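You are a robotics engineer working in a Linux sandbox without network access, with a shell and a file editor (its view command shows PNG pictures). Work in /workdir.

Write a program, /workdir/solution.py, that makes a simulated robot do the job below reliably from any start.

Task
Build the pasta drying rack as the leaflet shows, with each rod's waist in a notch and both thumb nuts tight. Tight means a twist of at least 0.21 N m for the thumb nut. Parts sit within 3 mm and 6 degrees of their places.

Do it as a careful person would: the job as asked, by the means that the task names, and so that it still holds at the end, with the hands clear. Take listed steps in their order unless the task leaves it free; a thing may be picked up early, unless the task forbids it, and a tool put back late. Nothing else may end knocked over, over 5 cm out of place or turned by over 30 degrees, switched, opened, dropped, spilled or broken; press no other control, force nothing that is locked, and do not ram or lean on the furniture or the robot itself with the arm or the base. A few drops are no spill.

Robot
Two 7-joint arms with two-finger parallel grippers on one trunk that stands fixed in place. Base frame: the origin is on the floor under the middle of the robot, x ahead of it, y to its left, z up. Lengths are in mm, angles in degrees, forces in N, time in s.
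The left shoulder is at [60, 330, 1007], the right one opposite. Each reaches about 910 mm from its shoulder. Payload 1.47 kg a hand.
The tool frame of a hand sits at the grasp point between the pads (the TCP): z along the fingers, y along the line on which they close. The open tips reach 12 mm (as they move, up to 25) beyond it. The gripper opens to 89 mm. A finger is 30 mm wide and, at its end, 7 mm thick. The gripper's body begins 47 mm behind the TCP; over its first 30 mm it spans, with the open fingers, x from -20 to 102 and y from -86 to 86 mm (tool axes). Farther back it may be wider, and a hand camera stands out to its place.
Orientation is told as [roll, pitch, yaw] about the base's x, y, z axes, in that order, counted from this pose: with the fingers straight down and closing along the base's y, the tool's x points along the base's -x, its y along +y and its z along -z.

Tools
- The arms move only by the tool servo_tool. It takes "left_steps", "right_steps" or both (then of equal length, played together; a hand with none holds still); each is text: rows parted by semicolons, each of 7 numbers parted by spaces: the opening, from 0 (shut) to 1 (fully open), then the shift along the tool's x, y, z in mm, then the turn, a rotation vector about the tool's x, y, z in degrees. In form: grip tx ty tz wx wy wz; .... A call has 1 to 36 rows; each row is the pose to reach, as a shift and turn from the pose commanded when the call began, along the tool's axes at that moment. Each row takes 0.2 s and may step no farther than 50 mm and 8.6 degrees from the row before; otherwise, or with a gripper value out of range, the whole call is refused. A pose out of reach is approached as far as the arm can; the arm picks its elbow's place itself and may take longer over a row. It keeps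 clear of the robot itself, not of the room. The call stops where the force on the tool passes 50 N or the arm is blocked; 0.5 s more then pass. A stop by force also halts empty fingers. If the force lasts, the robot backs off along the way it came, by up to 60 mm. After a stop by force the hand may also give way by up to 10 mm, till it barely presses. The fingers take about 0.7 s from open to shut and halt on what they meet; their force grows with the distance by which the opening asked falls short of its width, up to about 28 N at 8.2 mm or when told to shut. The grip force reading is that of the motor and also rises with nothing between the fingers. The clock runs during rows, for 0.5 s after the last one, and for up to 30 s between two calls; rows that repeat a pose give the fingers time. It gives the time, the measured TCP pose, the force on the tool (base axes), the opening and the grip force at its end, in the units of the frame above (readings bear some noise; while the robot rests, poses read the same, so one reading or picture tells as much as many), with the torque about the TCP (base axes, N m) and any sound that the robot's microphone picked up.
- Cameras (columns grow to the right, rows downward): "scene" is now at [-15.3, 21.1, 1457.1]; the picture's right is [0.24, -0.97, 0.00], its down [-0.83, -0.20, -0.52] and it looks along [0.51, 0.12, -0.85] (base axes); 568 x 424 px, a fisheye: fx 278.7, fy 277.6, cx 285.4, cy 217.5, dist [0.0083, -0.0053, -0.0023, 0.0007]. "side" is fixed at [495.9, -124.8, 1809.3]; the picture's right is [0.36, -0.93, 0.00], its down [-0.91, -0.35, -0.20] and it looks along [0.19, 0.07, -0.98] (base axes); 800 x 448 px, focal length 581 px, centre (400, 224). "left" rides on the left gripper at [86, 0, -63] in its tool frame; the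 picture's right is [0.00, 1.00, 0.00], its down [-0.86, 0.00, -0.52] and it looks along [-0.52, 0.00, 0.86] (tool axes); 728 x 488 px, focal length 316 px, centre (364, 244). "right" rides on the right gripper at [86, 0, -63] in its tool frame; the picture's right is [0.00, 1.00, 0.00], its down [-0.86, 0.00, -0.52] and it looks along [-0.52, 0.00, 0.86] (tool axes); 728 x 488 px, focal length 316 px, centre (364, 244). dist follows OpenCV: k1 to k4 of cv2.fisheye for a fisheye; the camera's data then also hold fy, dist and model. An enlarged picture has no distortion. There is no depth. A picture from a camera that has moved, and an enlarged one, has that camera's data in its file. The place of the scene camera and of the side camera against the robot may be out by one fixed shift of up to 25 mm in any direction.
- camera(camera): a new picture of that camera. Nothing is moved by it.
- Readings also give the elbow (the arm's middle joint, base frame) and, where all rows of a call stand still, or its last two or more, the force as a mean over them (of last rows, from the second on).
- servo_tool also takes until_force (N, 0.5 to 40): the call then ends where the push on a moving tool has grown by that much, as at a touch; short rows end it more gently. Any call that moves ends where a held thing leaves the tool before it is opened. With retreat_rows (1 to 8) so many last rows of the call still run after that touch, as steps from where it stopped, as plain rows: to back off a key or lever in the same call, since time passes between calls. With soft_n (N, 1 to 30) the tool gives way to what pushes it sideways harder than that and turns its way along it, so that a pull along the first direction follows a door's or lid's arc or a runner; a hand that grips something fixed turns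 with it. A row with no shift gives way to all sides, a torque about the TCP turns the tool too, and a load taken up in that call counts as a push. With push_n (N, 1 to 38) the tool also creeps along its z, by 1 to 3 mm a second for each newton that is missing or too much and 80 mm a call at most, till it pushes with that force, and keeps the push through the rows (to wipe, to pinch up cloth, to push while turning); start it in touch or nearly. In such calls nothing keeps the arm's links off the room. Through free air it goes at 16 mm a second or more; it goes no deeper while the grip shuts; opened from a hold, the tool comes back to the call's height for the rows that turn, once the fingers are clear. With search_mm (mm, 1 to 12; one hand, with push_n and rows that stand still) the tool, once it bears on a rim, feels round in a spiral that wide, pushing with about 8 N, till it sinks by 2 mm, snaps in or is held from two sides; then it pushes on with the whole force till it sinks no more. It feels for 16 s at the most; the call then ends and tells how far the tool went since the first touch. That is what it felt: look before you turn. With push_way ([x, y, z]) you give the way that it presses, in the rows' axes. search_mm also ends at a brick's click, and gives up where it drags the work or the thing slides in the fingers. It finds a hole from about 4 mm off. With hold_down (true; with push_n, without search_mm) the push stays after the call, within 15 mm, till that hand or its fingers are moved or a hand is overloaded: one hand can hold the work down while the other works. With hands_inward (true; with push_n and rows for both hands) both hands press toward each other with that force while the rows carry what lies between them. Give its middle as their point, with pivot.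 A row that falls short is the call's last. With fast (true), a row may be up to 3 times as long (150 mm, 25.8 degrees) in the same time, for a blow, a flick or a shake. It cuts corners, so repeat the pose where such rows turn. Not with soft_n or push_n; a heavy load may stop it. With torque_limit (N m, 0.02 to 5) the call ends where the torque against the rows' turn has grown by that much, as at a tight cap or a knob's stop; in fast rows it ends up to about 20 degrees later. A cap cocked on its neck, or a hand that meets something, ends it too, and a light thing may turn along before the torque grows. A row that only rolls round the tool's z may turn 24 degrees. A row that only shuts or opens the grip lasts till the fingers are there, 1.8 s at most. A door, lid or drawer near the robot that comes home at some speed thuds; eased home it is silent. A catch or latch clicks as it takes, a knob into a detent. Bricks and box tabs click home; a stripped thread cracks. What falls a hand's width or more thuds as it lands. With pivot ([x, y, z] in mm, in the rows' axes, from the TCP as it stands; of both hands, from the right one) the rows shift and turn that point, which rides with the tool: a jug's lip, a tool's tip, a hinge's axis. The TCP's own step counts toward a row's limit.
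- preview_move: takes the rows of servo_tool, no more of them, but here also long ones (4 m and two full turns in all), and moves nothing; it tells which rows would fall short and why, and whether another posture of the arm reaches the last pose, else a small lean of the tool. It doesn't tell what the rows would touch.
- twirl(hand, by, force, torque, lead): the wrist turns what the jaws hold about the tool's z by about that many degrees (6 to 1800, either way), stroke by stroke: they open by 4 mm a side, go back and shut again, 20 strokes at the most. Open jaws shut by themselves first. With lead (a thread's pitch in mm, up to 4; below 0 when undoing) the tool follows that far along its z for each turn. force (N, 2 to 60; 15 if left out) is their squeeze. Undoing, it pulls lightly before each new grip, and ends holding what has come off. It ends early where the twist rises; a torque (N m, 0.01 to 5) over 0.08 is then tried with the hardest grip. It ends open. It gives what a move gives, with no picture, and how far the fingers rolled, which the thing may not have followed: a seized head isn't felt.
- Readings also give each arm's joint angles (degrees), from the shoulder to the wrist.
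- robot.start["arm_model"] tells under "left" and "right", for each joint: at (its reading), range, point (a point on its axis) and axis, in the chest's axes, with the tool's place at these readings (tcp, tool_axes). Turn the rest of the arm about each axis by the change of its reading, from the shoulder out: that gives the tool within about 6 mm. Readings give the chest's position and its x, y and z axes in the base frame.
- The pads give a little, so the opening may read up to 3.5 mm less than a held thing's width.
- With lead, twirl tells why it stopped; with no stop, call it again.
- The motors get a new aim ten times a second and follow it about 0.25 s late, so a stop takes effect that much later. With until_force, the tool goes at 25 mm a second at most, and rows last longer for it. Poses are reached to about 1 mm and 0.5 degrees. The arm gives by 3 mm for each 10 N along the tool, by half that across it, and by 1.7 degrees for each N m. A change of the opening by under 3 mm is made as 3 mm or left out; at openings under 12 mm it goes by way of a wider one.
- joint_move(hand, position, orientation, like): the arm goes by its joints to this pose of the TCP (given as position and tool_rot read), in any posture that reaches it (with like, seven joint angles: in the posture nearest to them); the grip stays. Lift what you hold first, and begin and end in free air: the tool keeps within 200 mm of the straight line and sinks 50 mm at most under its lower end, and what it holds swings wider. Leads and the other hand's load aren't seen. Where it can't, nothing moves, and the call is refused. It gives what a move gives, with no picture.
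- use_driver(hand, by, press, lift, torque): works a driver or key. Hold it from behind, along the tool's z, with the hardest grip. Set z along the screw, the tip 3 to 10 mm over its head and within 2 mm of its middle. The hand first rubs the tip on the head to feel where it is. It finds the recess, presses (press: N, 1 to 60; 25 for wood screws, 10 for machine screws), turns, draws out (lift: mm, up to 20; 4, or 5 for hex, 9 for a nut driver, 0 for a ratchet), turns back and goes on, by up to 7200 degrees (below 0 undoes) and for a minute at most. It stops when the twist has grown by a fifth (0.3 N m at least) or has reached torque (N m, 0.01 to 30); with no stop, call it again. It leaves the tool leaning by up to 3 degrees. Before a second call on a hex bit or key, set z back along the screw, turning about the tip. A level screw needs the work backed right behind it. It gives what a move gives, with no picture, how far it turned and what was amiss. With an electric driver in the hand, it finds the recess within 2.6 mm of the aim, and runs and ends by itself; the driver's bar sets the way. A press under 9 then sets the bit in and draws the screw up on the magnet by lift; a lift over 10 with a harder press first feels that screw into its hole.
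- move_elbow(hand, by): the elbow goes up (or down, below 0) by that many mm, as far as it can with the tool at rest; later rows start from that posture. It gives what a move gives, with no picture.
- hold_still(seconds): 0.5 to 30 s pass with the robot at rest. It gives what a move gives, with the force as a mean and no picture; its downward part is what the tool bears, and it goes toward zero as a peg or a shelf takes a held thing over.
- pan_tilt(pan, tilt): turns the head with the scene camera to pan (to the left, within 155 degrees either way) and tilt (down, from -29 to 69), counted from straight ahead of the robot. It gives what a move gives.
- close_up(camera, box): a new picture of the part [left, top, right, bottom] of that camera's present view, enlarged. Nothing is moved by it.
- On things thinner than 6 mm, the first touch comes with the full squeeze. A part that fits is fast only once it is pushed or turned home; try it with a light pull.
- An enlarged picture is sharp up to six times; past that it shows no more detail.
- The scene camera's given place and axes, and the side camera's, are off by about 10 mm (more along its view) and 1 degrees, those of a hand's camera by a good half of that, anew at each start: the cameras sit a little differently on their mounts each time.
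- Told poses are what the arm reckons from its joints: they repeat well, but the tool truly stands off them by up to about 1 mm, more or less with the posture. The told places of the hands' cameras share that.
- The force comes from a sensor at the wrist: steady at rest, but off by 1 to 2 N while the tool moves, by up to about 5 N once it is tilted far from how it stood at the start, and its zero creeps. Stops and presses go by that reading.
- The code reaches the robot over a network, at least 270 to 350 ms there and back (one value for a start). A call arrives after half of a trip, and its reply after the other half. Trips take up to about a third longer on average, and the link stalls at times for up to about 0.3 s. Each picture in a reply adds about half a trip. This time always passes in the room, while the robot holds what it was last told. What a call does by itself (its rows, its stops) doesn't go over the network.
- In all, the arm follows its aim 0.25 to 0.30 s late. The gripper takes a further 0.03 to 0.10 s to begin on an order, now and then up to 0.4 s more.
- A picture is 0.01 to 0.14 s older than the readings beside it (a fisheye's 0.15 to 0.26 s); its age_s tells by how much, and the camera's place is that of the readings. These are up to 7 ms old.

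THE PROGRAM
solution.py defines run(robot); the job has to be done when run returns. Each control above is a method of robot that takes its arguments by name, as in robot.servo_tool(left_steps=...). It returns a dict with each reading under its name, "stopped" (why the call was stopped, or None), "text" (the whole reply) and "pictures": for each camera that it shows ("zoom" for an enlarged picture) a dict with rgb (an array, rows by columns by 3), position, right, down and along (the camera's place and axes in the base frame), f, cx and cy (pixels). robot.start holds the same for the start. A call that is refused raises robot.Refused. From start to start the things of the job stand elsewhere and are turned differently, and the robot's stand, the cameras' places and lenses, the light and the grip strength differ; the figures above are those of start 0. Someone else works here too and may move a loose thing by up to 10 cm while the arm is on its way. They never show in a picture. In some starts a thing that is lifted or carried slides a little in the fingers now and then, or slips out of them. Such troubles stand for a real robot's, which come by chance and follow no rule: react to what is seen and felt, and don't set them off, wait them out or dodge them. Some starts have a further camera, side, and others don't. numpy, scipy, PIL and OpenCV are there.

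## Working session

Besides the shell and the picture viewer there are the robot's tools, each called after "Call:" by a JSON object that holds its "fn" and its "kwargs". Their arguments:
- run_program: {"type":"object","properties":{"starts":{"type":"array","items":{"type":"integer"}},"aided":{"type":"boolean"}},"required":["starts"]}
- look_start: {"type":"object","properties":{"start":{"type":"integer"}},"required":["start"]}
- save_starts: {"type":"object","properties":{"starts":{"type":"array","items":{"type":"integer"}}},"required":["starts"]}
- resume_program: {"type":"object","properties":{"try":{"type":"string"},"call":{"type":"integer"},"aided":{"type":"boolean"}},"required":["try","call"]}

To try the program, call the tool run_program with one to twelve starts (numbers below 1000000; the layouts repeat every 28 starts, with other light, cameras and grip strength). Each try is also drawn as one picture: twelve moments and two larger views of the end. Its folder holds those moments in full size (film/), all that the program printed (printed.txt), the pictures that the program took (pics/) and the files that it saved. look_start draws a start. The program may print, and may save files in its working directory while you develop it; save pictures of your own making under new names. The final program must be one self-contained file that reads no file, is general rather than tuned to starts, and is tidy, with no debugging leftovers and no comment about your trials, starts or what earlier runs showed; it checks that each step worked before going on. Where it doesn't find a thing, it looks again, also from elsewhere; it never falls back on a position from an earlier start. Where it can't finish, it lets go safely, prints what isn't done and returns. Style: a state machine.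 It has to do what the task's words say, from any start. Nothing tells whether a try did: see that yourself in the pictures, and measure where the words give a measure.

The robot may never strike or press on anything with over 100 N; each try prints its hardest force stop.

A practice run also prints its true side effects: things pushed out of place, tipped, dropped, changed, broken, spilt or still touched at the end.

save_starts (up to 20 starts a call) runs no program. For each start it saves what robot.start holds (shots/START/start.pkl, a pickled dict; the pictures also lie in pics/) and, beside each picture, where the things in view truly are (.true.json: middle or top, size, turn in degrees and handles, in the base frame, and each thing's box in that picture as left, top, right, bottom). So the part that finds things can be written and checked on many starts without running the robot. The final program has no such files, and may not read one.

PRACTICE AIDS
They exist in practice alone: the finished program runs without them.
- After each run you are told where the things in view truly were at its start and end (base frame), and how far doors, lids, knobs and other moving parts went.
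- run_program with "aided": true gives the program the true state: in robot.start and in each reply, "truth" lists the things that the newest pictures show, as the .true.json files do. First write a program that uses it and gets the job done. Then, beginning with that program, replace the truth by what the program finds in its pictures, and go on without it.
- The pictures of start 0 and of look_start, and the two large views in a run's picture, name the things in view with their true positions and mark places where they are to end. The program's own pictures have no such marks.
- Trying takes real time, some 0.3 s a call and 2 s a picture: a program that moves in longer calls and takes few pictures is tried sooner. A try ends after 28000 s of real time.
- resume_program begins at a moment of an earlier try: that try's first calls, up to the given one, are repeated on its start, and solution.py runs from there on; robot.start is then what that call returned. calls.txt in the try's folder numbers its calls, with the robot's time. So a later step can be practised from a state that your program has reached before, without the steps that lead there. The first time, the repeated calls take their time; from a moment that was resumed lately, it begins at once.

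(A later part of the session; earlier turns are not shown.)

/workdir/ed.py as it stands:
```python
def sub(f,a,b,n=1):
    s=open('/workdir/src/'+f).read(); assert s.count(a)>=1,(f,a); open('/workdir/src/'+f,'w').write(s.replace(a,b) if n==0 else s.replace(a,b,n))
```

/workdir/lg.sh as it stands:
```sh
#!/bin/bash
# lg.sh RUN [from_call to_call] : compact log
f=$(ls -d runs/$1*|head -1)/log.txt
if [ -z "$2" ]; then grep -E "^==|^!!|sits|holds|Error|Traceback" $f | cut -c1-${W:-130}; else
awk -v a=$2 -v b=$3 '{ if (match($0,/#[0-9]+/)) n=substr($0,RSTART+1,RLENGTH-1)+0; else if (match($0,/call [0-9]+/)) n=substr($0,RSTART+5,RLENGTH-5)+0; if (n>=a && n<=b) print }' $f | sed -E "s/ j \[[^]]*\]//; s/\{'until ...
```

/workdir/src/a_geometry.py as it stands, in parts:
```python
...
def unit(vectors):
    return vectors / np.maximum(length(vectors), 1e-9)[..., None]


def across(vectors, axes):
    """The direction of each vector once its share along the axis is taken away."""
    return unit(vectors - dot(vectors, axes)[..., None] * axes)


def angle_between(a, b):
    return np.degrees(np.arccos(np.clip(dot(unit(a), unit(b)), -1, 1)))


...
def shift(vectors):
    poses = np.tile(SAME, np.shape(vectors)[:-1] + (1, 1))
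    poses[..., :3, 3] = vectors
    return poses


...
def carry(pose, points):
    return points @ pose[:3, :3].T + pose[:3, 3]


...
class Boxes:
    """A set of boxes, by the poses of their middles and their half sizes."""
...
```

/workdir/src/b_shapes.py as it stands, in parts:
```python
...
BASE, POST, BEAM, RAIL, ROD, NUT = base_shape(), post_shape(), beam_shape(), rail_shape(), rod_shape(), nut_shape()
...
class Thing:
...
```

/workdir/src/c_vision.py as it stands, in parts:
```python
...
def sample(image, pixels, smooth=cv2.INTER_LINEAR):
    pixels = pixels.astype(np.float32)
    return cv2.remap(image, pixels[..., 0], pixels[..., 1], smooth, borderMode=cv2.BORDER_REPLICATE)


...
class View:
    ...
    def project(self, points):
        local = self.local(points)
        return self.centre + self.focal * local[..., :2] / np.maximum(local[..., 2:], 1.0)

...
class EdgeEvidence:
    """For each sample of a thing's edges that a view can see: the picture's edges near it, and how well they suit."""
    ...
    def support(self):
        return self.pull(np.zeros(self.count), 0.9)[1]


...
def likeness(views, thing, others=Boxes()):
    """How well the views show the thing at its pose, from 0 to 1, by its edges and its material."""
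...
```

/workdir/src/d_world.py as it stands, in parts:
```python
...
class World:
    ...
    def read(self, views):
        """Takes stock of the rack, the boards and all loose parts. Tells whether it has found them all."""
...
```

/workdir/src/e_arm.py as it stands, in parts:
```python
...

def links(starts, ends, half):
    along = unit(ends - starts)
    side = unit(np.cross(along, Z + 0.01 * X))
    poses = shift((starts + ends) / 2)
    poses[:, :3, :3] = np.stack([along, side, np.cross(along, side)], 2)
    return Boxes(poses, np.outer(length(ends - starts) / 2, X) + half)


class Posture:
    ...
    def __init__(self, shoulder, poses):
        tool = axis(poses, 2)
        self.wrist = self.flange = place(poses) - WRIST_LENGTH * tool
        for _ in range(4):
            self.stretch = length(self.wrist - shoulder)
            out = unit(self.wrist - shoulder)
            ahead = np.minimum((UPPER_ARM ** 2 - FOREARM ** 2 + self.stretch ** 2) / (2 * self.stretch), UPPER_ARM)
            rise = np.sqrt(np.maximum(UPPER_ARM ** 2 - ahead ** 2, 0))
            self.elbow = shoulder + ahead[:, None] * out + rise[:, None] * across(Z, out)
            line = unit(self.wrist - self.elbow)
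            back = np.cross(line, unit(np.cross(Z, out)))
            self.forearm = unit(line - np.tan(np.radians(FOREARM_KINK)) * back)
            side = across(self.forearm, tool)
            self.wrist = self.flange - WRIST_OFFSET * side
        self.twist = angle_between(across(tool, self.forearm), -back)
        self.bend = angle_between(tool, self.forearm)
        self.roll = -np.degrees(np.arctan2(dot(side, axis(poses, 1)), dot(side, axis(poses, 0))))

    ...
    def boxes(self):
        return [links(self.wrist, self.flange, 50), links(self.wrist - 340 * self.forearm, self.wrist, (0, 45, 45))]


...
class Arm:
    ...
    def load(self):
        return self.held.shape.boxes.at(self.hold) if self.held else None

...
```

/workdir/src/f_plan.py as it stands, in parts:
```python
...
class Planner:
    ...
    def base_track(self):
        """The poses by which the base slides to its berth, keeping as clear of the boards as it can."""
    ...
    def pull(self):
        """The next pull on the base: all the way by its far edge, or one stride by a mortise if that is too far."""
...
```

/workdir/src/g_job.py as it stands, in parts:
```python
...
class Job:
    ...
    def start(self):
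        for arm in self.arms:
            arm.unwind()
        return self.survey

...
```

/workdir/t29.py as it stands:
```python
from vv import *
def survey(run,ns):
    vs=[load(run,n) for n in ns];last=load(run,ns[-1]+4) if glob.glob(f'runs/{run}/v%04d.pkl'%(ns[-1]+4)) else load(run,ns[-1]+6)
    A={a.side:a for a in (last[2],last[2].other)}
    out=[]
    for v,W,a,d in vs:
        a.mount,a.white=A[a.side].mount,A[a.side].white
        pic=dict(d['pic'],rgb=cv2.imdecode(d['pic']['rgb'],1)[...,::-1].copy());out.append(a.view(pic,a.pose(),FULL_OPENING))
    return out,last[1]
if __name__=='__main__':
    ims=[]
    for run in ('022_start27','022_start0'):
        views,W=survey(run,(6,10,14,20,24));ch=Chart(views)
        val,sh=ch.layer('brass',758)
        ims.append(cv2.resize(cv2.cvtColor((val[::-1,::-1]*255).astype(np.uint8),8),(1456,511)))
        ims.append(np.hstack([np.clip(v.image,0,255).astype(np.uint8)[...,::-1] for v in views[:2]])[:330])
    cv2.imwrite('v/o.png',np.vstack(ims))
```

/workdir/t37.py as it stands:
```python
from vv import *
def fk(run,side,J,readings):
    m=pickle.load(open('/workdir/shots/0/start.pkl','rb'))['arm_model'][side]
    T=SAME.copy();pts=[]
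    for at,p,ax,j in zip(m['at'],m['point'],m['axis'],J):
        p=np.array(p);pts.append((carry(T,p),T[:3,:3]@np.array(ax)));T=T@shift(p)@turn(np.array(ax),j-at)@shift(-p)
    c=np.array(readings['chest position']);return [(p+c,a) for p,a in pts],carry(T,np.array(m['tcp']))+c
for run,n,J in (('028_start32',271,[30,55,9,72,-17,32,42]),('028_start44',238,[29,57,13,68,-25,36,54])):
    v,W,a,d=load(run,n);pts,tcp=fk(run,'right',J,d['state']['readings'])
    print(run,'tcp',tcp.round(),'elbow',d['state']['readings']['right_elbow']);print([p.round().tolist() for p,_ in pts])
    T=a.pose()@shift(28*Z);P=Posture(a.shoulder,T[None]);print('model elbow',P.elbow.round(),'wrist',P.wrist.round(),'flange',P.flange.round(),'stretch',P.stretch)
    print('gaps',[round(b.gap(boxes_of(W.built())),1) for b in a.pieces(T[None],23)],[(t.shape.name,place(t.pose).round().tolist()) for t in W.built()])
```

View /workdir/start0/pics/000_scene.png

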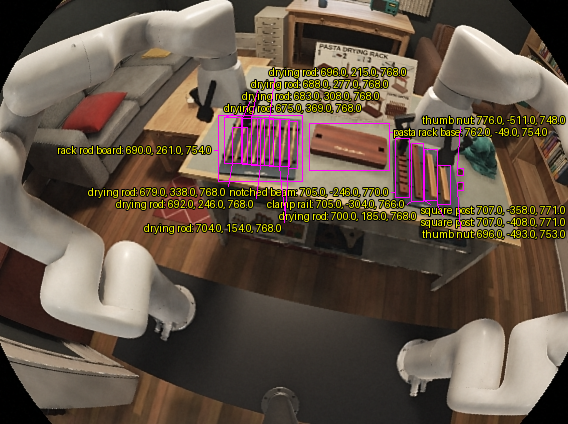

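```bash
cd /workdir; cat t12.py; cat dev.py; cat vv.py | head -40
```

```text
import warnings;warnings.simplefilter('ignore')
from dev import *
for n in map(int,sys.argv[1:]):
    W=truth_world(n);L,A=fake_arms(W);P=Planner(W,A);out=[];t0=time.time()
    for it in range(30):
        sl=W.open_slots()
        if not sl:break
        t1=time.time();m=P.clear(W.rack_zone())
        if not m and W.base.pose[0,3]>BERTH+BERTH_SLACK:
            tr=P.base_track();h=P.hook()
            ('pull(dy%.0f dyaw%.0f gap%.0f strain%s)'%(tr[-1][1,3]-tr[0][1,3],bearing(axis(tr[-1],0))-bearing(axis(tr[0],0)),BASE.boxes.at(tr).gap(boxes_of(W.boards)),(h[0].side,h[0].strain(h[1][[0,-1]]).round(1),angle_between(axis(h[1][[0,-1]],2),-Z).round())));W.base.pose=tr[-1];continue
        m=m or P.fill(sl)
        if not m: out.append('STUCK '+str(sl[0]));break
        gi=[i for i,g in enumerate(m.handling.grasps) if g is m.grasp or np.allclose(g,m.grasp)][0]
        c0,t_pick=P.holds_at(m.arm,m.thing,m.thing.pose,m.grasp[None]);c0=c0[0];t_pick=t_pick[0];a=m.arm
        def route(a,goal,tag):
            t2=time.time();r=next(a.routes(goal),None)
            if r is None: out.append('!!NOROUTE '+tag+m.thing.shape.name)
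            elif time.time()-t2>1.5 or len(r)>32: out.append('(%s %s %d rows %.0fs)'%(tag,m.thing.shape.name,len(r),time.time()-t2))
            L.put(a,goal)
        if not a.other.is_parked():route(a.other,a.other.homes()[0],'park')
        L.readings[a.side+'_gripper_width']=m.handling.opening
        route(a,backed(t_pick,HOVER),'to');L.put(a,raised(t_pick,30));a.held,a.hold=m.thing,inverse(m.grasp);L.readings[a.side+'_gripper_width']=m.handling.width
        tool=P.holds_at(a,m.thing,P.start_of(m.slot) if m.slot else m.pose,m.grasp[None],bool(m.slot))[1][0]
        route(a,raised(tool,m.handling.entry if m.slot else 30),'carry');a.held=None;L.readings[a.side+'_gripper_width']=m.handling.release
        if m.slot:
            c,tool=P.holds_at(m.arm,m.thing,P.start_of(m.slot),m.grasp[None],True)
            m.thing.pose=W.seat(m.slot);m.slot.thing=m.thing;m.slot.tight=True;W.loose.remove(m.thing)
            if m.thing.shape in(POST,NUT):out.append('%s%s g%d %.1f/%.1f'%(m.arm.side[0].upper(),m.thing.shape.name[:2],gi,c0,c[0]))
        else:
            c,tool=P.holds_at(m.arm,m.thing,m.pose,m.grasp[None])
            out.append('[%s %s g%d %.1f/%.1f->%s up%.1f %.0fs]'%(m.arm.side[0].upper(),m.thing.shape.name,gi,c0,c[0],place(m.pose).round(),m.pose[2,2],time.time()-t1))
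            p=m.pose
            if m.thing.shape is NUT and p[2,2]>.5:p=shift(place(p)-(0,0,2.5*(p[2,2]<.99)))
            if m.thing.shape is NUT and -.5<p[2,2]<-.1:p=shift((0,0,-.8))@p@turn(Y,-10)
            m.thing.pose=tidied(m.thing.shape,p)
        L.put(m.arm,backed(tool[0],NEAR if m.slot else HOVER))
    print(n,'%.0fs'%(time.time()-t0),' '.join(out),flush=True)
import pickle,sys,glob,time,json
for f in sorted(glob.glob('/workdir/src/[a-h]_*.py')): exec(compile(open(f).read(),f,'exec'))
def told_pose(read,h):
    T=shift(read[h+'_position']);T[:3,:3]=Rotation.from_euler('xyz',read[h+'_tool_rot'],degrees=True).as_matrix();return T@np.diag([-1.,1.,-1.,1.])
SH={'pasta rack base':BASE,'square post':POST,'notched beam':BEAM,'clamp rail':RAIL,'drying rod':ROD,'thumb nut':NUT,'rack rod board':ROD_BOARD,'rack frame board':FRAME_BOARD}
def truth_pose(t):
    yaw=t['yaw']+(90 if t['name'] in('square post','drying rod','rack rod board','rack frame board') else 0)
    T=shift(t['centre'])@turn(Z,yaw)
    if 'board' in t['name']:T[2,3]=746
    if t['name']=='thumb nut':T[2,3]+=2
    return T@shift((-20,0,0)) if t['name']=='square post' else T
def overlay(v,things,others=None,k=1):
    im=cv2.resize(np.clip(v.image,0,255).astype(np.uint8)[...,::-1],None,fx=k,fy=k,interpolation=cv2.INTER_CUBIC)
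    for t in things:
        o=boxes_of(x for x in (things if others is None else others) if x is not t)
        e=EdgeEvidence(v,t.shape,t.pose,o,0)
        if e.count:
            for p,g in zip(e.pixels,e.pull(np.zeros(e.count),.9)[1]): cv2.circle(im,tuple(((p+.5)*k).astype(int)),max(1,k//2),(0,255,0) if g>.5 else (0,0,255),-1)
    return im
def grid(ims,cols):
    ims=list(ims);ims+=[np.zeros_like(ims[0])]*(-len(ims)%cols)
    return np.vstack([np.hstack(ims[i:i+cols]) for i in range(0,len(ims),cols)])
def pp(T): return '%s x%s z%s'%(place(T).round(1),axis(T,0).round(3),axis(T,2).round(3))
np.set_printoptions(suppress=True,linewidth=200)
def truth_world(n):
    T={}
    for f in glob.glob(f'/workdir/shots/{n}/pics/*.true.json'):
        for t in json.load(open(f))['things']:T[t['name'],tuple(t['centre'])]=t
    W=World()
    for t in T.values():
        s=SH.get(t['name'])
        if s is BASE:
            P=truth_pose(t);W.base=Thing(BASE,P@turn(Z,0 if P[1,0]>0 else 180))
        elif s in (POST,BEAM,RAIL,ROD): W.loose.append(Thing(s,truth_pose(t)))
        elif s is NUT:
            P=shift(t['centre'])@turn(Z,-90)@turn(Y,t['tilt'])@shift((0,0,2));W.loose.append(Thing(s,tidied(NUT,P)))
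    b=[t for t in W.loose if t.shape is BEAM][0].pose;rods=[t.pose for t in W.loose if t.shape is ROD]
    f=b@shift((0,-104,0));f[2,3]=746;r=rods[0].copy();r[:3,3]=np.mean([place(x) for x in rods],0);r[2,3]=746
    W.boards=[Thing(FRAME_BOARD,f),Thing(ROD_BOARD,r)]
    P=Chart.POINTS;W.room=np.maximum(np.minimum(np.minimum(P[...,0]-528,900-P[...,0]),np.minimum(P[...,1]-f[1,3]+330,r[1,3]+190-P[...,1])),0).astype(np.float32)
    return W
class FakeLink:
    def __init__(s):
        s.readings={'chest position':[0,0,1007],**{h+k:[0,0,0] for h in('left','right') for k in('_position','_tool_rot')}}
    def put(s,arm,T,j7=None):
        s.readings[arm.side+'_position']=place(T).copy();s.readings[arm.side+'_tool_rot']=Rotation.from_matrix((T@TOLD_ZERO)[:3,:3]).as_euler('xyz',degrees=True)
        s.readings[arm.side+'_joint angles']=arm.mirror*np.r_[0,0,0,0,0,30,Posture(arm.shoulder,T[None]).roll[0]];s.readings.setdefault(arm.side+'_gripper_width',40.)
def fake_arms(W):
    L=FakeLink();A=[Arm(L,W,s) for s in('right','left')];A[0].other,A[1].other=A[1],A[0]
    for a in A:L.put(a,a.homes()[0])
    return L,A
# python3 vv.py run n1 n2 ... : overlay of the believed world on saved views
from dev import *
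_S = {s.name: s for s in (BASE, POST, BEAM, RAIL, ROD, NUT, FRAME_BOARD, ROD_BOARD)}
def load(run,n):
    d=pickle.load(open(glob.glob(f'/workdir/runs/{run}*')[0]+'/v%04d.pkl'%n,'rb'))
    st=d['state'];W=World();mk=lambda t:t and Thing(_S[t[0]],t[1])
    W.base,W.boards,W.loose=mk(st['base']),[mk(t) for t in st['boards']],[mk(t) for t in st['loose']]
    for s,(t,tight) in zip(W.slots,st['slots']): s.thing,s.tight=mk(t),tight
    L=FakeLink();L.readings=st['readings'];A=[Arm(L,W,s) for s in('right','left')];A[0].other,A[1].other=A[1],A[0]
    for a,e in zip(A,st['arms']):
        a.mount,a.white,a.opening,a.hold,a.held_width=e['mount'],e['white'],e['opening'],e['hold'],e['held_width']
        a.held=None if e['held'] is None else W.loose[e['held']]
    a=A[d['side']=='left'];pic=dict(d['pic'],rgb=cv2.imdecode(d['pic']['rgb'],1)[...,::-1].copy())
    if a.white is None: a.white=table_colour([pic])
    v=a.view(pic,a.pose(),a.reading('gripper_width'))
    return v,W,a,d
if __name__=='__main__':
    ims=[]
    for n in map(int,sys.argv[2:]):
        v,W,a,d=load(sys.argv[1],n)
        im=overlay(v,W.things());cv2.putText(im,str(n),(5,20),0,.6,(255,255,0),2);ims.append(im)
    cv2.imwrite('/workdir/v/o.png',grid(ims,min(2,len(ims))))
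```

```bash
cd /workdir; python3 - <<'E'
from ed import sub
sub('e_arm.py','''def links(starts, ends, half):
    along = unit(ends - starts)
    side = unit(np.cross(along, Z + 0.01 * X))
    poses = shift((starts + ends) / 2)
    poses[:, :3, :3] = np.stack([along, side, np.cross(along, side)], 2)
''','''def links(starts, ends, sides, half):
    along = unit(ends - starts)
    poses = shift((starts + ends) / 2)
    poses[:, :3, :3] = np.stack([along, sides, np.cross(along, sides)], 2)
''')
sub('e_arm.py','''        self.twist = angle_between(across(tool, self.forearm), -back)
''','''        self.hinge = unit(np.cross(self.forearm, tool))
        self.twist = angle_between(across(tool, self.forearm), -back)
''')
sub('e_arm.py','''        return [links(self.wrist, self.flange, 50), links(self.wrist - 340 * self.forearm, self.wrist, (0, 45, 45))]
''','''        """The link behind the flange, the forearm, and the wrist's housing, which stands out along its hinge."""
        return [links(self.wrist, self.flange, self.hinge, 50),
                links(self.wrist - 340 * self.forearm, self.wrist, self.hinge, (0, 45, 45)),
                links(self.wrist - 90 * self.forearm, self.wrist, self.hinge, (38, 76, 40))]
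''')
s=open('t12.py').read()
a=s.index("            tr=P.base_track()");b=s.index("        m=m or P.fill")
s=s[:a]+"            pl=P.pull();out.append('pull'+pl.arm.side[0]);W.base.pose=pl.end;continue\n"+s[b:]
s=s.replace("m.handling.width","m.width")
s=s.replace("            if m.thing.shape in(POST,NUT)","            if m.thing.shape is ROD:out.append(m.arm.side[0])\n            if m.thing.shape in(POST,NUT)")
open('t12.py','w').write(s)
E
python3 t37.py; (python3 t12.py $(seq 0 13) > t12a.out 2>&1 &  python3 t12.py $(seq 14 27) > t12b.out 2>&1; wait); cat t12a.out t12b.out | cut -c1-330
```

```text
028_start32 tcp [670. 111. 791.] elbow [280.0, -196.2, 1155.0]
[[60.0, -330.0, 1007.0], [60.0, -330.0, 1007.0], [268.0, -210.0, 1175.0], [289.0, -188.0, 1133.0], [541.0, 12.0, 991.0], [541.0, 12.0, 991.0], [621.0, 83.0, 929.0]]
model elbow [[ 277. -170. 1134.]] wrist [[535.  20. 992.]] flange [[ 589.   65. 1020.]] stretch [590.17033911]
gaps [np.float64(40.0), np.float64(19.4), np.float64(27.1), np.float64(-6.6)] [('post', [606.0, -52.0, 850.0]), ('post', [602.0, -287.0, 850.0]), ('beam', [604.0, -171.0, 962.0]), ('rod', [603.0, -265.0, 965.0]), ('rod', [604.0, -238.0, 965.0])]
028_start44 tcp [669. 122. 793.] elbow [285.1, -195.0, 1148.1]
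[[60.0, -330.0, 1007.0], [60.0, -330.0, 1007.0], [275.0, -211.0, 1166.0], [294.0, -187.0, 1124.0], [543.0, 25.0, 997.0], [543.0, 25.0, 997.0], [618.0, 98.0, 932.0]]
model elbow [[ 276. -165. 1128.]] wrist [[534.  32. 993.]] flange [[ 584.   82. 1020.]] stretch [596.08665155]
gaps [np.float64(40.0), np.float64(1.8), np.float64(22.0), np.float64(-24.2)] [('post', [603.0, -21.0, 851.0]), ('post', [595.0, -257.0, 851.0]), ('beam', [599.0, -140.0, 963.0]), ('rod', [596.0, -234.0, 967.0]), ('rod', [597.0, -207.0, 966.0])]
0 20s pullr Rpo g8 0.0/1.4 Rpo g8 0.0/1.0 (to beam 36 rows 0s) (carry rod 23 rows 2s) l l l l l l l l [R nut g97 0.1/0.1->[ 660. -380.  762.] up1.0 1s] Rnu g0 0.0/0.0 (carry nut 35 rows 0s) [R nut g143 0.0/0.6->[ 640. -520.  752.] up0.9 9s] [R nut g97 0.0/0.0->[595.  23. 993.] up1.0 1s] Lnu g0 0.3/0.0
1 12s pullr Rpo g8 0.0/1.3 Rpo g8 0.0/0.9 (to beam 36 rows 0s) l l l l l l l l Rnu g0 0.0/0.0 [R nut g97 0.0/0.0->[ 640. -580.  750.] up1.0 2s] Rnu g0 0.0/0.6
2 14s pullr (carry post 36 rows 1s) Rpo g8 0.7/1.2 Rpo g8 0.3/0.9 r r r r r r r r Rnu g0 0.1/0.0 Rnu g0 0.0/0.0
3 13s pullr Rpo g8 0.0/1.2 Rpo g8 0.0/0.9 (to beam 36 rows 0s) (carry beam 33 rows 1s) r r r r r l l l Rnu g0 0.2/0.0 [R nut g97 0.2/0.0->[ 640. -640.  750.] up1.0 2s] Rnu g0 0.0/0.1
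4 11s [R nut g0 0.0/0.1->[ 640. -680.  750.] up1.0 2s] pullr (carry post 36 rows 1s) Rpo g8 0.9/1.2 Rpo g8 0.4/0.9 r l l l l l l l Rnu g0 0.1/0.0 Rnu g0 0.0/0.0
5 14s pullr Rpo g8 0.1/1.2 Rpo g8 0.0/0.9 (to beam 37 rows 0s) (carry beam 33 rows 1s) (carry rod 26 rows 2s) l l l l l l l l [R nut g97 0.0/0.0->[ 640. -600.  750.] up1.0 1s] Rnu g0 0.0/0.0 [R nut g107 0.0/0.0->[ 700. -540.  762.] up1.0 2s] Rnu g0 0.1/0.1
6 11s pullr Rpo g8 0.4/1.1 Rpo g8 0.1/0.8 (to beam 36 rows 0s) (carry beam 33 rows 1s) r r r r r r l l (to nut 37 rows 0s) Rnu g0 0.0/0.0 [R nut g107 0.5/0.1->[ 660. -540.  762.] up1.0 1s] Rnu g0 0.0/0.0
7 11s pullr Rpo g8 0.2/1.1 Rpo g8 0.0/0.8 (to beam 36 rows 0s) (carry beam 33 rows 1s) r r r r r r r l Rnu g0 0.0/0.0 [R nut g107 0.1/0.1->[ 660. -540.  762.] up1.0 1s] Rnu g0 0.0/0.0
8 19s pullr [R post g23 0.0/0.2->[ 740. -260.  751.] up1.0 4s] Rpo g9 0.2/1.0 [R post g23 0.0/0.2->[ 740. -240.  751.] up1.0 3s] Rpo g9 0.3/0.7 (carry beam 33 rows 1s) r r r r r r r r (to nut 35 rows 0s) [R nut g125 0.1/0.0->[ 700. -540.  764.] up0.9 1s] Rnu g0 0.1/0.0 [R nut g97 0.2/0.0->[ 640. -660.  762.] up1.0 3s] Rnu g0 0.0
9 11s pullr Rpo g8 0.0/1.4 Rpo g8 0.0/1.0 (to beam 36 rows 0s) (carry beam 33 rows 1s) r l l l l l l l Rnu g0 0.0/0.0 [R nut g97 0.0/0.0->[595.  17. 993.] up1.0 1s] Lnu g0 0.4/0.0
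10 14s pullr Rpo g8 0.1/1.2 Rpo g8 0.0/0.9 (to beam 36 rows 0s) r r r r l l l l (to nut 33 rows 0s) [R nut g125 0.1/0.1->[ 660. -440.  764.] up0.9 1s] Rnu g0 0.0/0.0 (carry nut 34 rows 0s) [R nut g141 0.6/0.5->[ 700. -520.  764.] up0.9 2s] Rnu g0 0.0/0.5
11 21s pullr Rpo g8 0.0/1.1 (carry post 34 rows 0s) Rpo g8 0.0/0.8 (to beam 36 rows 0s) !!NOROUTE carrybeam [R beam g29 0.3/0.2->[ 740. -220.  750.] up1.0 4s] (carry beam 28 rows 2s) r r r r r r r r [R nut g107 0.1/0.1->[ 640. -540.  762.] up1.0 1s] Rnu g0 0.0/0.0 [R nut g97 0.2/0.0->[ 640. -600.  762.] up1.0 4s] Rnu g0 0.0/0.0
12 11s pullr Rpo g8 0.0/1.3 Rpo g8 0.0/0.9 (to beam 36 rows 0s) (carry beam 33 rows 1s) r r r r r l l l [R nut g97 0.0/0.0->[ 640. -660.  750.] up1.0 1s] Rnu g0 0.0/0.0 [R nut g107 0.1/0.1->[ 640. -600.  750.] up1.0 1s] Rnu g0 0.0/0.1
13 12s pullr Rpo g8 0.1/1.1 Rpo g8 0.0/0.8 (to beam 36 rows 0s) (carry beam 33 rows 1s) r r r r r r r l Rnu g0 0.3/0.0 [R nut g97 0.0/0.0->[ 640. -600.  762.] up1.0 1s] Rnu g0 0.0/0.0
14 9s pullr Rpo g8 0.0/1.1 (carry post 34 rows 0s) Rpo g8 0.0/0.8 (to beam 36 rows 0s) r r r r r r l l Rnu g0 0.0/0.0 Rnu g0 0.0/0.0
15 13s pullr Rpo g8 0.2/1.3 Rpo g8 0.1/1.0 (carry beam 33 rows 1s) r r r r r r l l [R nut g97 0.0/0.0->[ 640. -600.  750.] up1.0 2s] Rnu g0 0.0/0.0 [R nut g107 0.1/0.1->[ 640. -600.  750.] up1.0 2s] Rnu g0 0.0/0.2
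16 14s pullr Rpo g8 0.2/1.2 Rpo g8 0.0/0.9 r l l l l l l l (to nut 35 rows 0s) [R nut g117 0.4/0.3->[ 660. -520.  762.] up1.0 1s] Rnu g0 0.0/0.0 [R nut g97 0.2/0.0->[ 640. -600.  762.] up1.0 5s] Rnu g0 0.0/0.1
17 11s pullr Rpo g8 0.5/1.2 Rpo g8 0.2/0.9 (to beam 36 rows 0s) (carry beam 33 rows 1s) r l l l l l l l Rnu g0 0.0/0.0 [R nut g107 0.1/0.1->[ 640. -600.  750.] up1.0 1s] Rnu g0 0.0/0.1
18 8s pullr Rpo g8 0.0/1.4 Rpo g8 0.0/1.0 (to beam 36 rows 0s) l l l l l l l l Rnu g0 0.0/0.0 [R nut g97 0.1/0.0->[594.  22. 993.] up1.0 1s] Lnu g0 0.3/0.0
19 13s [R nut g0 0.0/0.0->[ 640. -520.  750.] up1.0 2s] pullr Rpo g8 0.0/1.4 Rpo g8 0.0/1.0 (to beam 37 rows 1s) l l l l l l l l Rnu g0 0.0/0.0 [R nut g97 0.0/0.0->[594.  22. 993.] up1.0 1s] Lnu g0 0.3/0.0
20 10s pullr Rpo g8 0.0/1.2 Rpo g8 0.0/0.9 (to beam 36 rows 0s) (carry beam 33 rows 1s) r r r r r r l l Rnu g0 0.0/0.0 [R nut g99 0.2/0.0->[ 660. -540.  762.] up1.0 1s] Rnu g0 0.0/0.1
21 8s pullr Rpo g8 0.0/1.4 Rpo g8 0.0/1.0 (to beam 36 rows 0s) l l l l l l l l Rnu g0 0.0/0.0 Rnu g0 0.0/0.8
22 8s pullr Rpo g8 0.0/1.3 Rpo g8 0.0/1.0 (to beam 36 rows 0s) (carry beam 33 rows 1s) l l l l l l l l Rnu g0 0.8/0.0 Rnu g0 0.0/0.6
23 11s [R nut g0 0.0/0.3->[ 640. -700.  750.] up1.0 1s] pullr (carry post 36 rows 0s) Rpo g8 0.7/1.1 Rpo g8 0.2/0.8 (carry beam 33 rows 1s) r r r r r r l l Rnu g0 0.3/0.0 [R nut g107 0.5/0.1->[ 660. -540.  762.] up1.0 1s] Rnu g0 0.0/0.0
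24 11s pullr Rpo g8 0.0/1.4 Rpo g8 0.0/1.0 (to beam 36 rows 0s) r l l l l l l l Rnu g0 0.0/0.0 [R nut g97 0.0/0.0->[595.  20. 993.] up1.0 1s] Lnu g0 0.3/0.0
25 11s pullr Rpo g8 0.0/1.2 Rpo g8 0.0/0.9 (to beam 36 rows 0s) (carry beam 33 rows 1s) r r r r r l l l (to nut 34 rows 0s) Rnu g0 0.0/0.0 Rnu g0 0.0/0.1
26 59s pullr [R post g23 0.0/0.2->[ 740. -280.  751.] up1.0 4s] Rpo g9 0.2/1.1 [R post g19 0.0/0.1->[ 740. -320.  751.] up1.0 4s] Rpo g9 0.1/0.8 (carry beam 18 rows 2s) r r r r r r r r (to nut 37 rows 0s) Rnu g0 0.1/0.0 [R nut g29 0.9/0.0->[ 640. -580.  767.] up-0.2 38s] (to nut 36 rows 0s) [R nut g131 0.0/0.3->[ 720. -500.  764
27 21s pullr Rpo g8 0.0/1.3 Rpo g8 0.0/1.0 (to beam 36 rows 0s) (carry beam 33 rows 1s) r r l l l l l l Rnu g0 0.6/0.0 [R nut g219 0.9/0.1->[ 740. -520.  750.] up1.0 11s] [R nut g97 0.0/0.0->[593.  12. 993.] up1.0 1s] Lnu g0 0.4/0.0
```

```bash
cd /workdir; sed 's/^for n in map/_b=Posture.boxes;Posture.boxes=lambda s:_b(s)[:2]\nfor n in map/' t12.py > t12w.py; python3 t12w.py 8 11 26 27 | cut -c1-420; grep -E "^== pick" runs/028_start64/log.txt | cut -c1-120 | head -8;  grep -E "^== pick" runs/028_start39/log.txt | cut -c1-120 | head -8
```

```text
8 17s pullr [R post g23 0.0/0.2->[ 740. -260.  751.] up1.0 3s] Rpo g9 0.2/1.0 [R post g23 0.0/0.2->[ 740. -240.  751.] up1.0 2s] Rpo g9 0.3/0.7 (carry beam 33 rows 1s) r r r r r r r r (to nut 35 rows 0s) [R nut g125 0.1/0.0->[ 700. -540.  764.] up0.9 1s] Rnu g0 0.1/0.0 [R nut g97 0.2/0.0->[ 640. -660.  762.] up1.0 3s] Rnu g0 0.0/0.0
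11 15s pullr Rpo g8 0.0/1.1 (carry post 34 rows 0s) Rpo g8 0.0/0.8 (to beam 30 rows 2s) r r r r r r r r [R nut g107 0.1/0.1->[ 640. -540.  762.] up1.0 1s] Rnu g0 0.0/0.0 [R nut g97 0.2/0.0->[ 640. -600.  762.] up1.0 4s] Rnu g0 0.0/0.0
26 57s pullr [R post g23 0.0/0.2->[ 740. -280.  751.] up1.0 3s] Rpo g9 0.2/1.1 [R post g19 0.0/0.1->[ 740. -320.  751.] up1.0 3s] Rpo g9 0.1/0.8 r r r r r r r r (to nut 37 rows 0s) Rnu g0 0.1/0.0 [R nut g29 0.9/0.0->[ 640. -580.  767.] up-0.2 40s] (to nut 39 rows 0s) [R nut g131 0.0/0.3->[ 720. -500.  764.] up0.9 1s] Rnu g0 0.2/0.0
27 19s pullr Rpo g8 0.0/1.3 Rpo g8 0.0/1.0 (to beam 36 rows 0s) (to rod 26 rows 2s) r r r l l l l l Rnu g0 0.6/0.0 [R nut g219 0.9/0.1->[ 740. -520.  750.] up1.0 9s] [R nut g97 0.0/0.0->[593.  12. 993.] up1.0 1s] Lnu g0 0.4/0.0
== pick call 45 real 161 right post -> [ 760. -280.  751.] x[0. 1. 0.] z[0. 0. 1.] g23
== pick call 75 real 235 right post -> left post g8
== pick call 107 real 316 right post -> right post g14
== pick call 142 real 417 right beam -> beam g2
== pick call 187 real 559 right rod -> rod 1 g12
== pick call 220 real 643 right rod -> rod 2 g12
== pick call 249 real 714 right rod -> rod 3 g12
== pick call 278 real 786 right rod -> rod 4 g12
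== pick call 43 real 148 right post -> left post g8
== pick call 75 real 239 right post -> right post g8
== pick call 109 real 330 right beam -> beam g8
== pick call 150 real 467 right rod -> rod 1 g14
== pick call 182 real 547 right rod -> rod 2 g12
== pick call 217 real 637 right rod -> rod 3 g12
== pick call 251 real 715 right rod -> rod 4 g12
== pick call 287 real 802 right rod -> rod 5 g12
```

```bash
cd /workdir; grep -n "hinge" src/e_arm.py; python3 -c "
import pickle
m=pickle.load(open('/workdir/shots/0/start.pkl','rb'))['arm_model']
print(m['left'])"; python3 -c "
import cv2,glob
f=sorted(glob.glob('/workdir/runs/028_start46/film/*'));print(f,cv2.imread(f[0]).shape)"
```

```text
50:        self.hinge = unit(np.cross(self.forearm, tool))
62:        """The link behind the flange, the forearm, and the wrist's housing, which stands out along its hinge."""
63:        return [links(self.wrist, self.flange, self.hinge, 50),
64:                links(self.wrist - 340 * self.forearm, self.wrist, self.hinge, (0, 45, 45)),
65:                links(self.wrist - 90 * self.forearm, self.wrist, self.hinge, (38, 76, 40))]
{'at': [71.78, -25.74, -51.94, 118.61, -20.39, 78.7, -153.07], 'range': [[-175.0, 175.0], [-116.0, 118.0], [-175.0, 175.0], [-3.0, 181.0], [-175.0, 175.0], [-95.0, 178.0], [-175.0, 175.0]], 'point': [[60.0, 330.0, 0.0], [60.0, 330.0, 0.0], [20.2, 450.9, 263.9], [68.6, 436.1, 278.0], [392.9, 301.5, 281.9], [392.9, 301.5, 281.9], [460.6, 267.0, 184.9]], 'axis': [[0.0, 0.0, -1.0], [0.9499, 0.3126, 0.0], [0.1358, -0.4125, -0.9008], [0.3638, 0.8664, -0.3419], [-0.874, 0.4445, 0.1964], [0.4533, 0.8914, -0.0002], [0.0004, 0.0, 1.0]], 'slides': [False, False, False, False, False, False, False], 'tcp': [460.5, 267.0, 35.1], 'tool_axes': [[-1.0, 0.0005, 0.0004], [0.0005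, 1.0, 0.0], [-0.0004, 0.0, -1.0]]}
['/workdir/runs/028_start46/film/00_0s.png', '/workdir/runs/028_start46/film/01_53s.png', '/workdir/runs/028_start46/film/02_91s.png', '/workdir/runs/028_start46/film/03_138s.png', '/workdir/runs/028_start46/film/04_198s.png', '/workdir/runs/028_start46/film/05_281s.png', '/workdir/runs/028_start46/film/06_390s.png', '/workdir/runs/028_start46/film/07_542s.png', '/workdir/runs/028_start46/film/08_746s.png', '/workdir/runs/028_start46/film/09_936s.png', '/workdir/runs/028_start46/film/10_1097s.png', '/workdir/runs/028_start46/film/11_1316s.png'] (400, 640, 3)
```

```bash
cd /workdir; python3 -c "
import cv2,glob,numpy as np
f=sorted(glob.glob('/workdir/runs/028_start46/film/*'))
ims=[cv2.imread(f[i]) for i in (0,1,7,8)]
cv2.imwrite('v/o.png',np.vstack([np.hstack(ims[:2]),np.hstack(ims[2:])]))"
```

```text
(no output)
```

View /workdir/v/o.png

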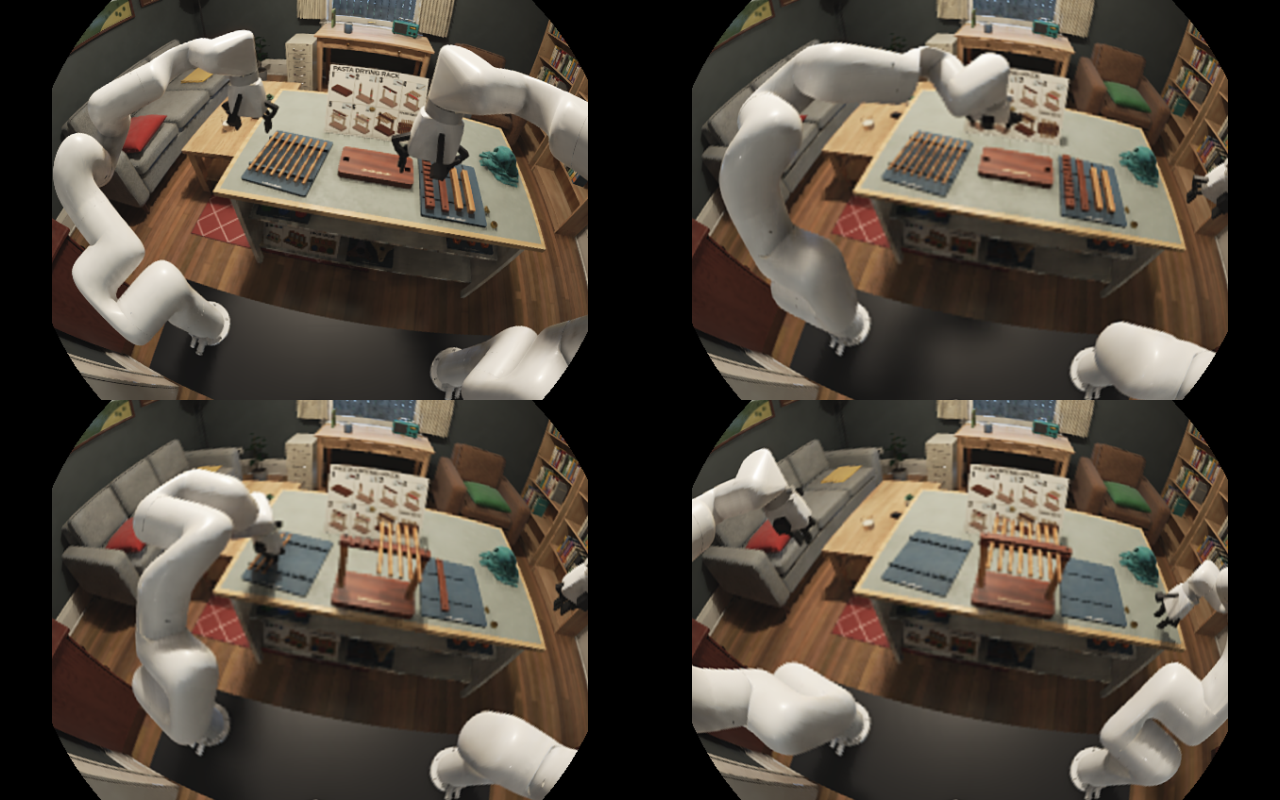

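```bash
cd /workdir; python3 - <<'E'
from ed import sub
sub('e_arm.py','''        self.hinge = unit(np.cross(self.forearm, tool))
''','''        self.hinge = unit(np.cross(self.forearm, tool)) * np.sign(shoulder[1])
''')
sub('e_arm.py','''        """The link behind the flange, the forearm, and the wrist's housing, which stands out along its hinge."""
        return [links(self.wrist, self.flange, self.hinge, 50),
                links(self.wrist - 340 * self.forearm, self.wrist, self.hinge, (0, 45, 45)),
                links(self.wrist - 90 * self.forearm, self.wrist, self.hinge, (38, 76, 40))]
''','''        """The link behind the flange, the forearm, and the housing on the outer side of the wrist's hinge."""
        housing = self.wrist + 50 * self.hinge
        return [links(self.wrist, self.flange, self.hinge, 50),
                links(self.wrist - 340 * self.forearm, self.wrist, self.hinge, (0, 45, 45)),
                links(housing - 90 * self.forearm, housing, self.hinge, (38, 26, 40))]
''')
E
python3 t37.py | grep gaps | cut -c1-100; (python3 t12.py $(seq 0 13) > t12a.out 2>&1 &  python3 t12.py $(seq 14 27) > t12b.out 2>&1; wait); cat t12a.out t12b.out | grep -E "STUCK|NOROUTE|beam g|post g|rod g|rail g|Error" | cut -c1-330; wc -l t12a.out t12b.out
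```

```text
gaps [np.float64(40.0), np.float64(19.4), np.float64(27.1), np.float64(-6.6)] [('post', [606.0, -52.
gaps [np.float64(40.0), np.float64(1.8), np.float64(22.0), np.float64(-24.2)] [('post', [603.0, -21.
8 17s pullr [R post g23 0.0/0.2->[ 740. -260.  751.] up1.0 2s] Rpo g9 0.2/1.0 [R post g23 0.0/0.2->[ 740. -240.  751.] up1.0 3s] Rpo g9 0.3/0.7 (carry beam 33 rows 0s) r r r r r r r r (to nut 35 rows 0s) [R nut g125 0.1/0.0->[ 700. -540.  764.] up0.9 1s] Rnu g0 0.1/0.0 [R nut g97 0.2/0.0->[ 640. -660.  762.] up1.0 3s] Rnu g0 0.0
26 41s pullr [R post g23 0.0/0.2->[ 740. -280.  751.] up1.0 3s] Rpo g9 0.2/1.1 [R post g19 0.0/0.1->[ 740. -320.  751.] up1.0 2s] Rpo g9 0.1/0.8 r r r r r r r r (to nut 37 rows 0s) Rnu g0 0.1/0.0 [R nut g29 0.9/0.0->[ 640. -580.  767.] up-0.2 28s] (to nut 39 rows 0s) [R nut g131 0.0/0.3->[ 720. -500.  764.] up0.9 1s] Rnu g0 0.2/
  14 t12a.out
  14 t12b.out
  28 total
```

```bash
cd /workdir; cat t33.py; W=230 ./lg.sh 028_start46 550 600 | grep -v "servo\|picture" | head -40
```

```text
# t33.py RUN:n:what ... zoomed raw + overlay round a believed thing
from vv import *
ims=[]
for arg in sys.argv[1:]:
    run,n,what=arg.split(':');n=int(n)
    v,W,a,d=load(run,n)
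    if what=='held': p=place(a.held.pose)
    elif what[0]=='s': p=place(W.slots[int(what[1:])].thing.pose) if W.slots[int(what[1:])].thing else place(W.seat(W.slots[int(what[1:])]))
    else: p=np.array(list(map(float,what.split(','))))
    c=v.project(p);r=int(np.clip(32*v.focal/v.local(p)[2],30,160))
    raw=np.clip(cv2.imdecode(d['pic']['rgb'],1),0,255);ov=overlay(v,W.things())
    M=np.array([[150/r,0,150-c[0]*150/r],[0,150/r,150-c[1]*150/r]])
    for im in (raw,ov):
        o=cv2.warpAffine(im,M,(300,300),flags=cv2.INTER_CUBIC);cv2.putText(o,run[-2:]+':%d'%n,(3,14),0,.45,(255,255,0),1);ims.append(o)
cv2.imwrite('v/o.png',grid(ims,4))
== examine call 552 real 1791 
 examined [ 0.6 0.1 -2.6] 0.0 [661.2 200.5 761. ] x[ 1. -0. 0.] z[-0. -0. 1.] like 0.47 tilt 0 [([661.0,200.0,760.0],0)]
!! SETBACK the nut does not lie where it should
== recover call 560 real 1809 
== survey call 560 real 1809 
 #566 move_ r n1 [580.4,-616.3,999.8] [-0.3,31.0,179.7] F [-0.2,-1.2,0.6] w 88.8 t1047 
 #577 joint r n1 [420.1,-540.3,1059.7] [0.0,15.1,160.1] F [-0.3,-1.3,0.5] w 88.8 t1062 
 #578 move_ l n1 [420.1,539.8,1061.5] [-0.1,15.0,-160.0] F [-0.1,-0.8,-0.2] w 18.4 t1064 
 base [601.4 -51. 755.9] x[ 0.014 1. -0. ] z[-0. 0. 1.] like 0.73
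 frame board [ 705.4 -351.1 746. ] x[1. 0.001 0. ] z[0. 0. 1.] like 0.96
 rod board [714.5 284.6 746. ] x[ 0.991 -0.134 0. ] z[0. 0. 1.] like 0.94
 nut [661.4 199.9 762.4] x[1. 0. 0.] z[-0. 0. 1.] like 0.92
== choose call 587 real 1867 
== examine call 587 real 1867 
 examined [-0.2 -0.3 -0.8] 0.0 [661.2 199.7 761.6] x[ 1. -0. -0.] z[0. 0. 1.] like 0.83 tilt 0 [([661.0,200.0,760.0],0)]
== choose call 595 real 1889 
== pick call 595 real 1889 left nut -> left nut g0
 #596 move_ l n1 [548.8,231.0,799.1] [0.0,31.0,-179.9] F [-0.1,-0.6,-0.2] w 88.8 t1097 
```

```bash
cd /workdir; python3 t33.py 028_start46:556:661,200,762 028_start46:560:661,200,762; cat > t40.py <<'E'
from vv import *
for n in (556,560):
    v,W,a,d=load('028_start46',n)
    nut=Thing(NUT,shift((661.2,200,761.6)))
    pts=carry(nut.pose,np.array([(x,y,6) for x,y in ((8,0),(-8,0),(0,8),(0,-8))]))
    px=v.project(pts)[None]
    print(sample(v.image,px).round(),v.image[...,:2].min(2).max(),np.percentile(v.image[...,:2].min(2),90),a.white,{k:sample(m,px).round(1).tolist() for k,m in v.materials.items() if sample(m,px).max()>.05})
    e=EdgeEvidence(v,NUT,nut.pose,Boxes(),0);print(e.support().mean(),likeness([v],nut))
E
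python3 t40.py
```

```text
[[[226. 245. 244.]
  [225. 237. 202.]
  [227. 242. 226.]
  [225. 240. 219.]]] 233.81755 171.63126 [140. 146. 132.] {'glare': [[1.0, 1.0, 1.0, 1.0]], 'board': [[0.8999999761581421, 0.0, 0.0, 0.0]], 'table': [[0.10000000149011612, 1.0, 1.0, 1.0]], 'steel': [[1.0, 1.0, 1.0, 1.0]]}
0.7351996095947853 0.8649407171703356
[[[200. 210. 184.]
  [197. 209. 185.]
  [199. 215. 209.]
  [194. 200. 158.]]] 208.80927 146.68341 [140. 146. 132.] {'brass': [[0.0, 0.0, 0.0, 0.20000000298023224]], 'board': [[0.0, 0.0, 0.6000000238418579, 0.0]], 'table': [[1.0, 1.0, 0.5, 0.0]], 'steel': [[1.0, 1.0, 1.0, 1.0]]}
0.4732031515243074 0.06009675985387561
```

View /workdir/v/o.png

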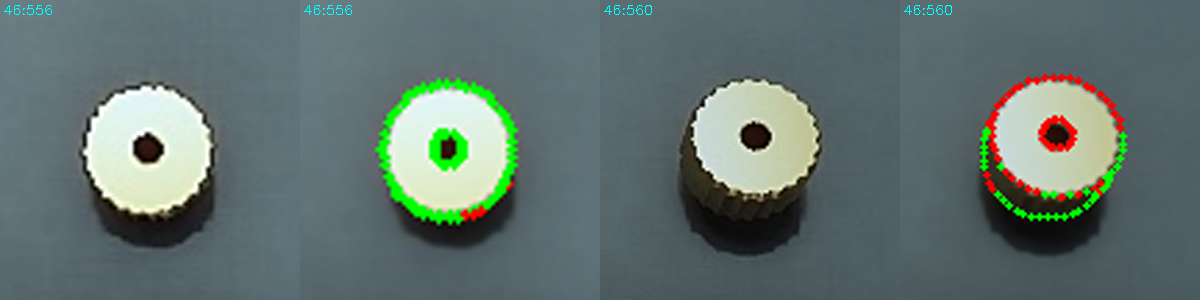

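```bash
cd /workdir; cat t31.py; ls runs | tr '\n' ' '
```

```text
from vv import *
import re
from t29 import survey
def rep(t,truth):
    tr=[x for x in truth if x['name']=='thumb nut' and length(x['centre']-place(t.pose))<30]
    if not tr: return 'NO TRUE NUT at %s'%place(t.pose).round()
    return 'e%s tilt %.0f/%s'%((place(t.pose@shift(-2*Z))-tr[0]['centre']).round(),angle_between(axis(t.pose,2),Z),tr[0]['tilt'])
for run in sys.argv[1:]:
    L=open(f'runs/{run}/log.txt').read().split('\n');pics=[];out=[]
    for j,l in enumerate(L):
        m=re.search(r'#(\d+) picture',l)
        if m: pics.append(int(m.group(1)))
        if 'examined' in l and '[]' not in l:
            V=[load(run,n) for n in pics[-2:]];W=V[0][1]
            c=np.array(eval(re.search(r'\[\((\[.*?\])',l).group(1)))
            nut=min((t for t in W.loose if t.shape is NUT),key=lambda t:length(place(t.pose)-c))
            t0=time.time();r=locate_nut([v[0] for v in V],nut,W.others(nut));out.append('%d %s %.2f'%(pics[-1],rep(nut,V[1][3]['truth']),r))
    views,W=survey(run,pics[:5]);W2=World();t0=time.time();W2.read(views)
    truth=sum((load(run,n)[3]['truth'] for n in pics[:5]),[])
    print(run,'survey %.0fs'%(time.time()-t0),[rep(t,truth)+' %.2f'%likeness(views,t,W2.others(t)) for t in W2.loose if t.shape is NUT]);print('   ',' | '.join(out))
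003_start4 004_start0 005_start0 006_start0 007_start0 008_start0 009_start0 010_start18 010_start2 010_start4 010_start8 011_start2 012_start2 013_start2 014_start2 015_start2 016_start2 017_start2 018_start2 019_start0 019_start10 019_start19 019_start24 019_start26 019_start8 020_start19 021_start19 022_start0 022_start10 022_start11 022_start16 022_start26 022_start27 023_start0 023_start10 023_start26 024_start28 024_start36 024_start38 024_start47 024_start52 024_start54 025_start36 025_start52 025_start54 026_start54 027_start36 027_start54 028_start32 028_start39 028_start44 028_start46 028_start64 028_start82 029_start28 
```

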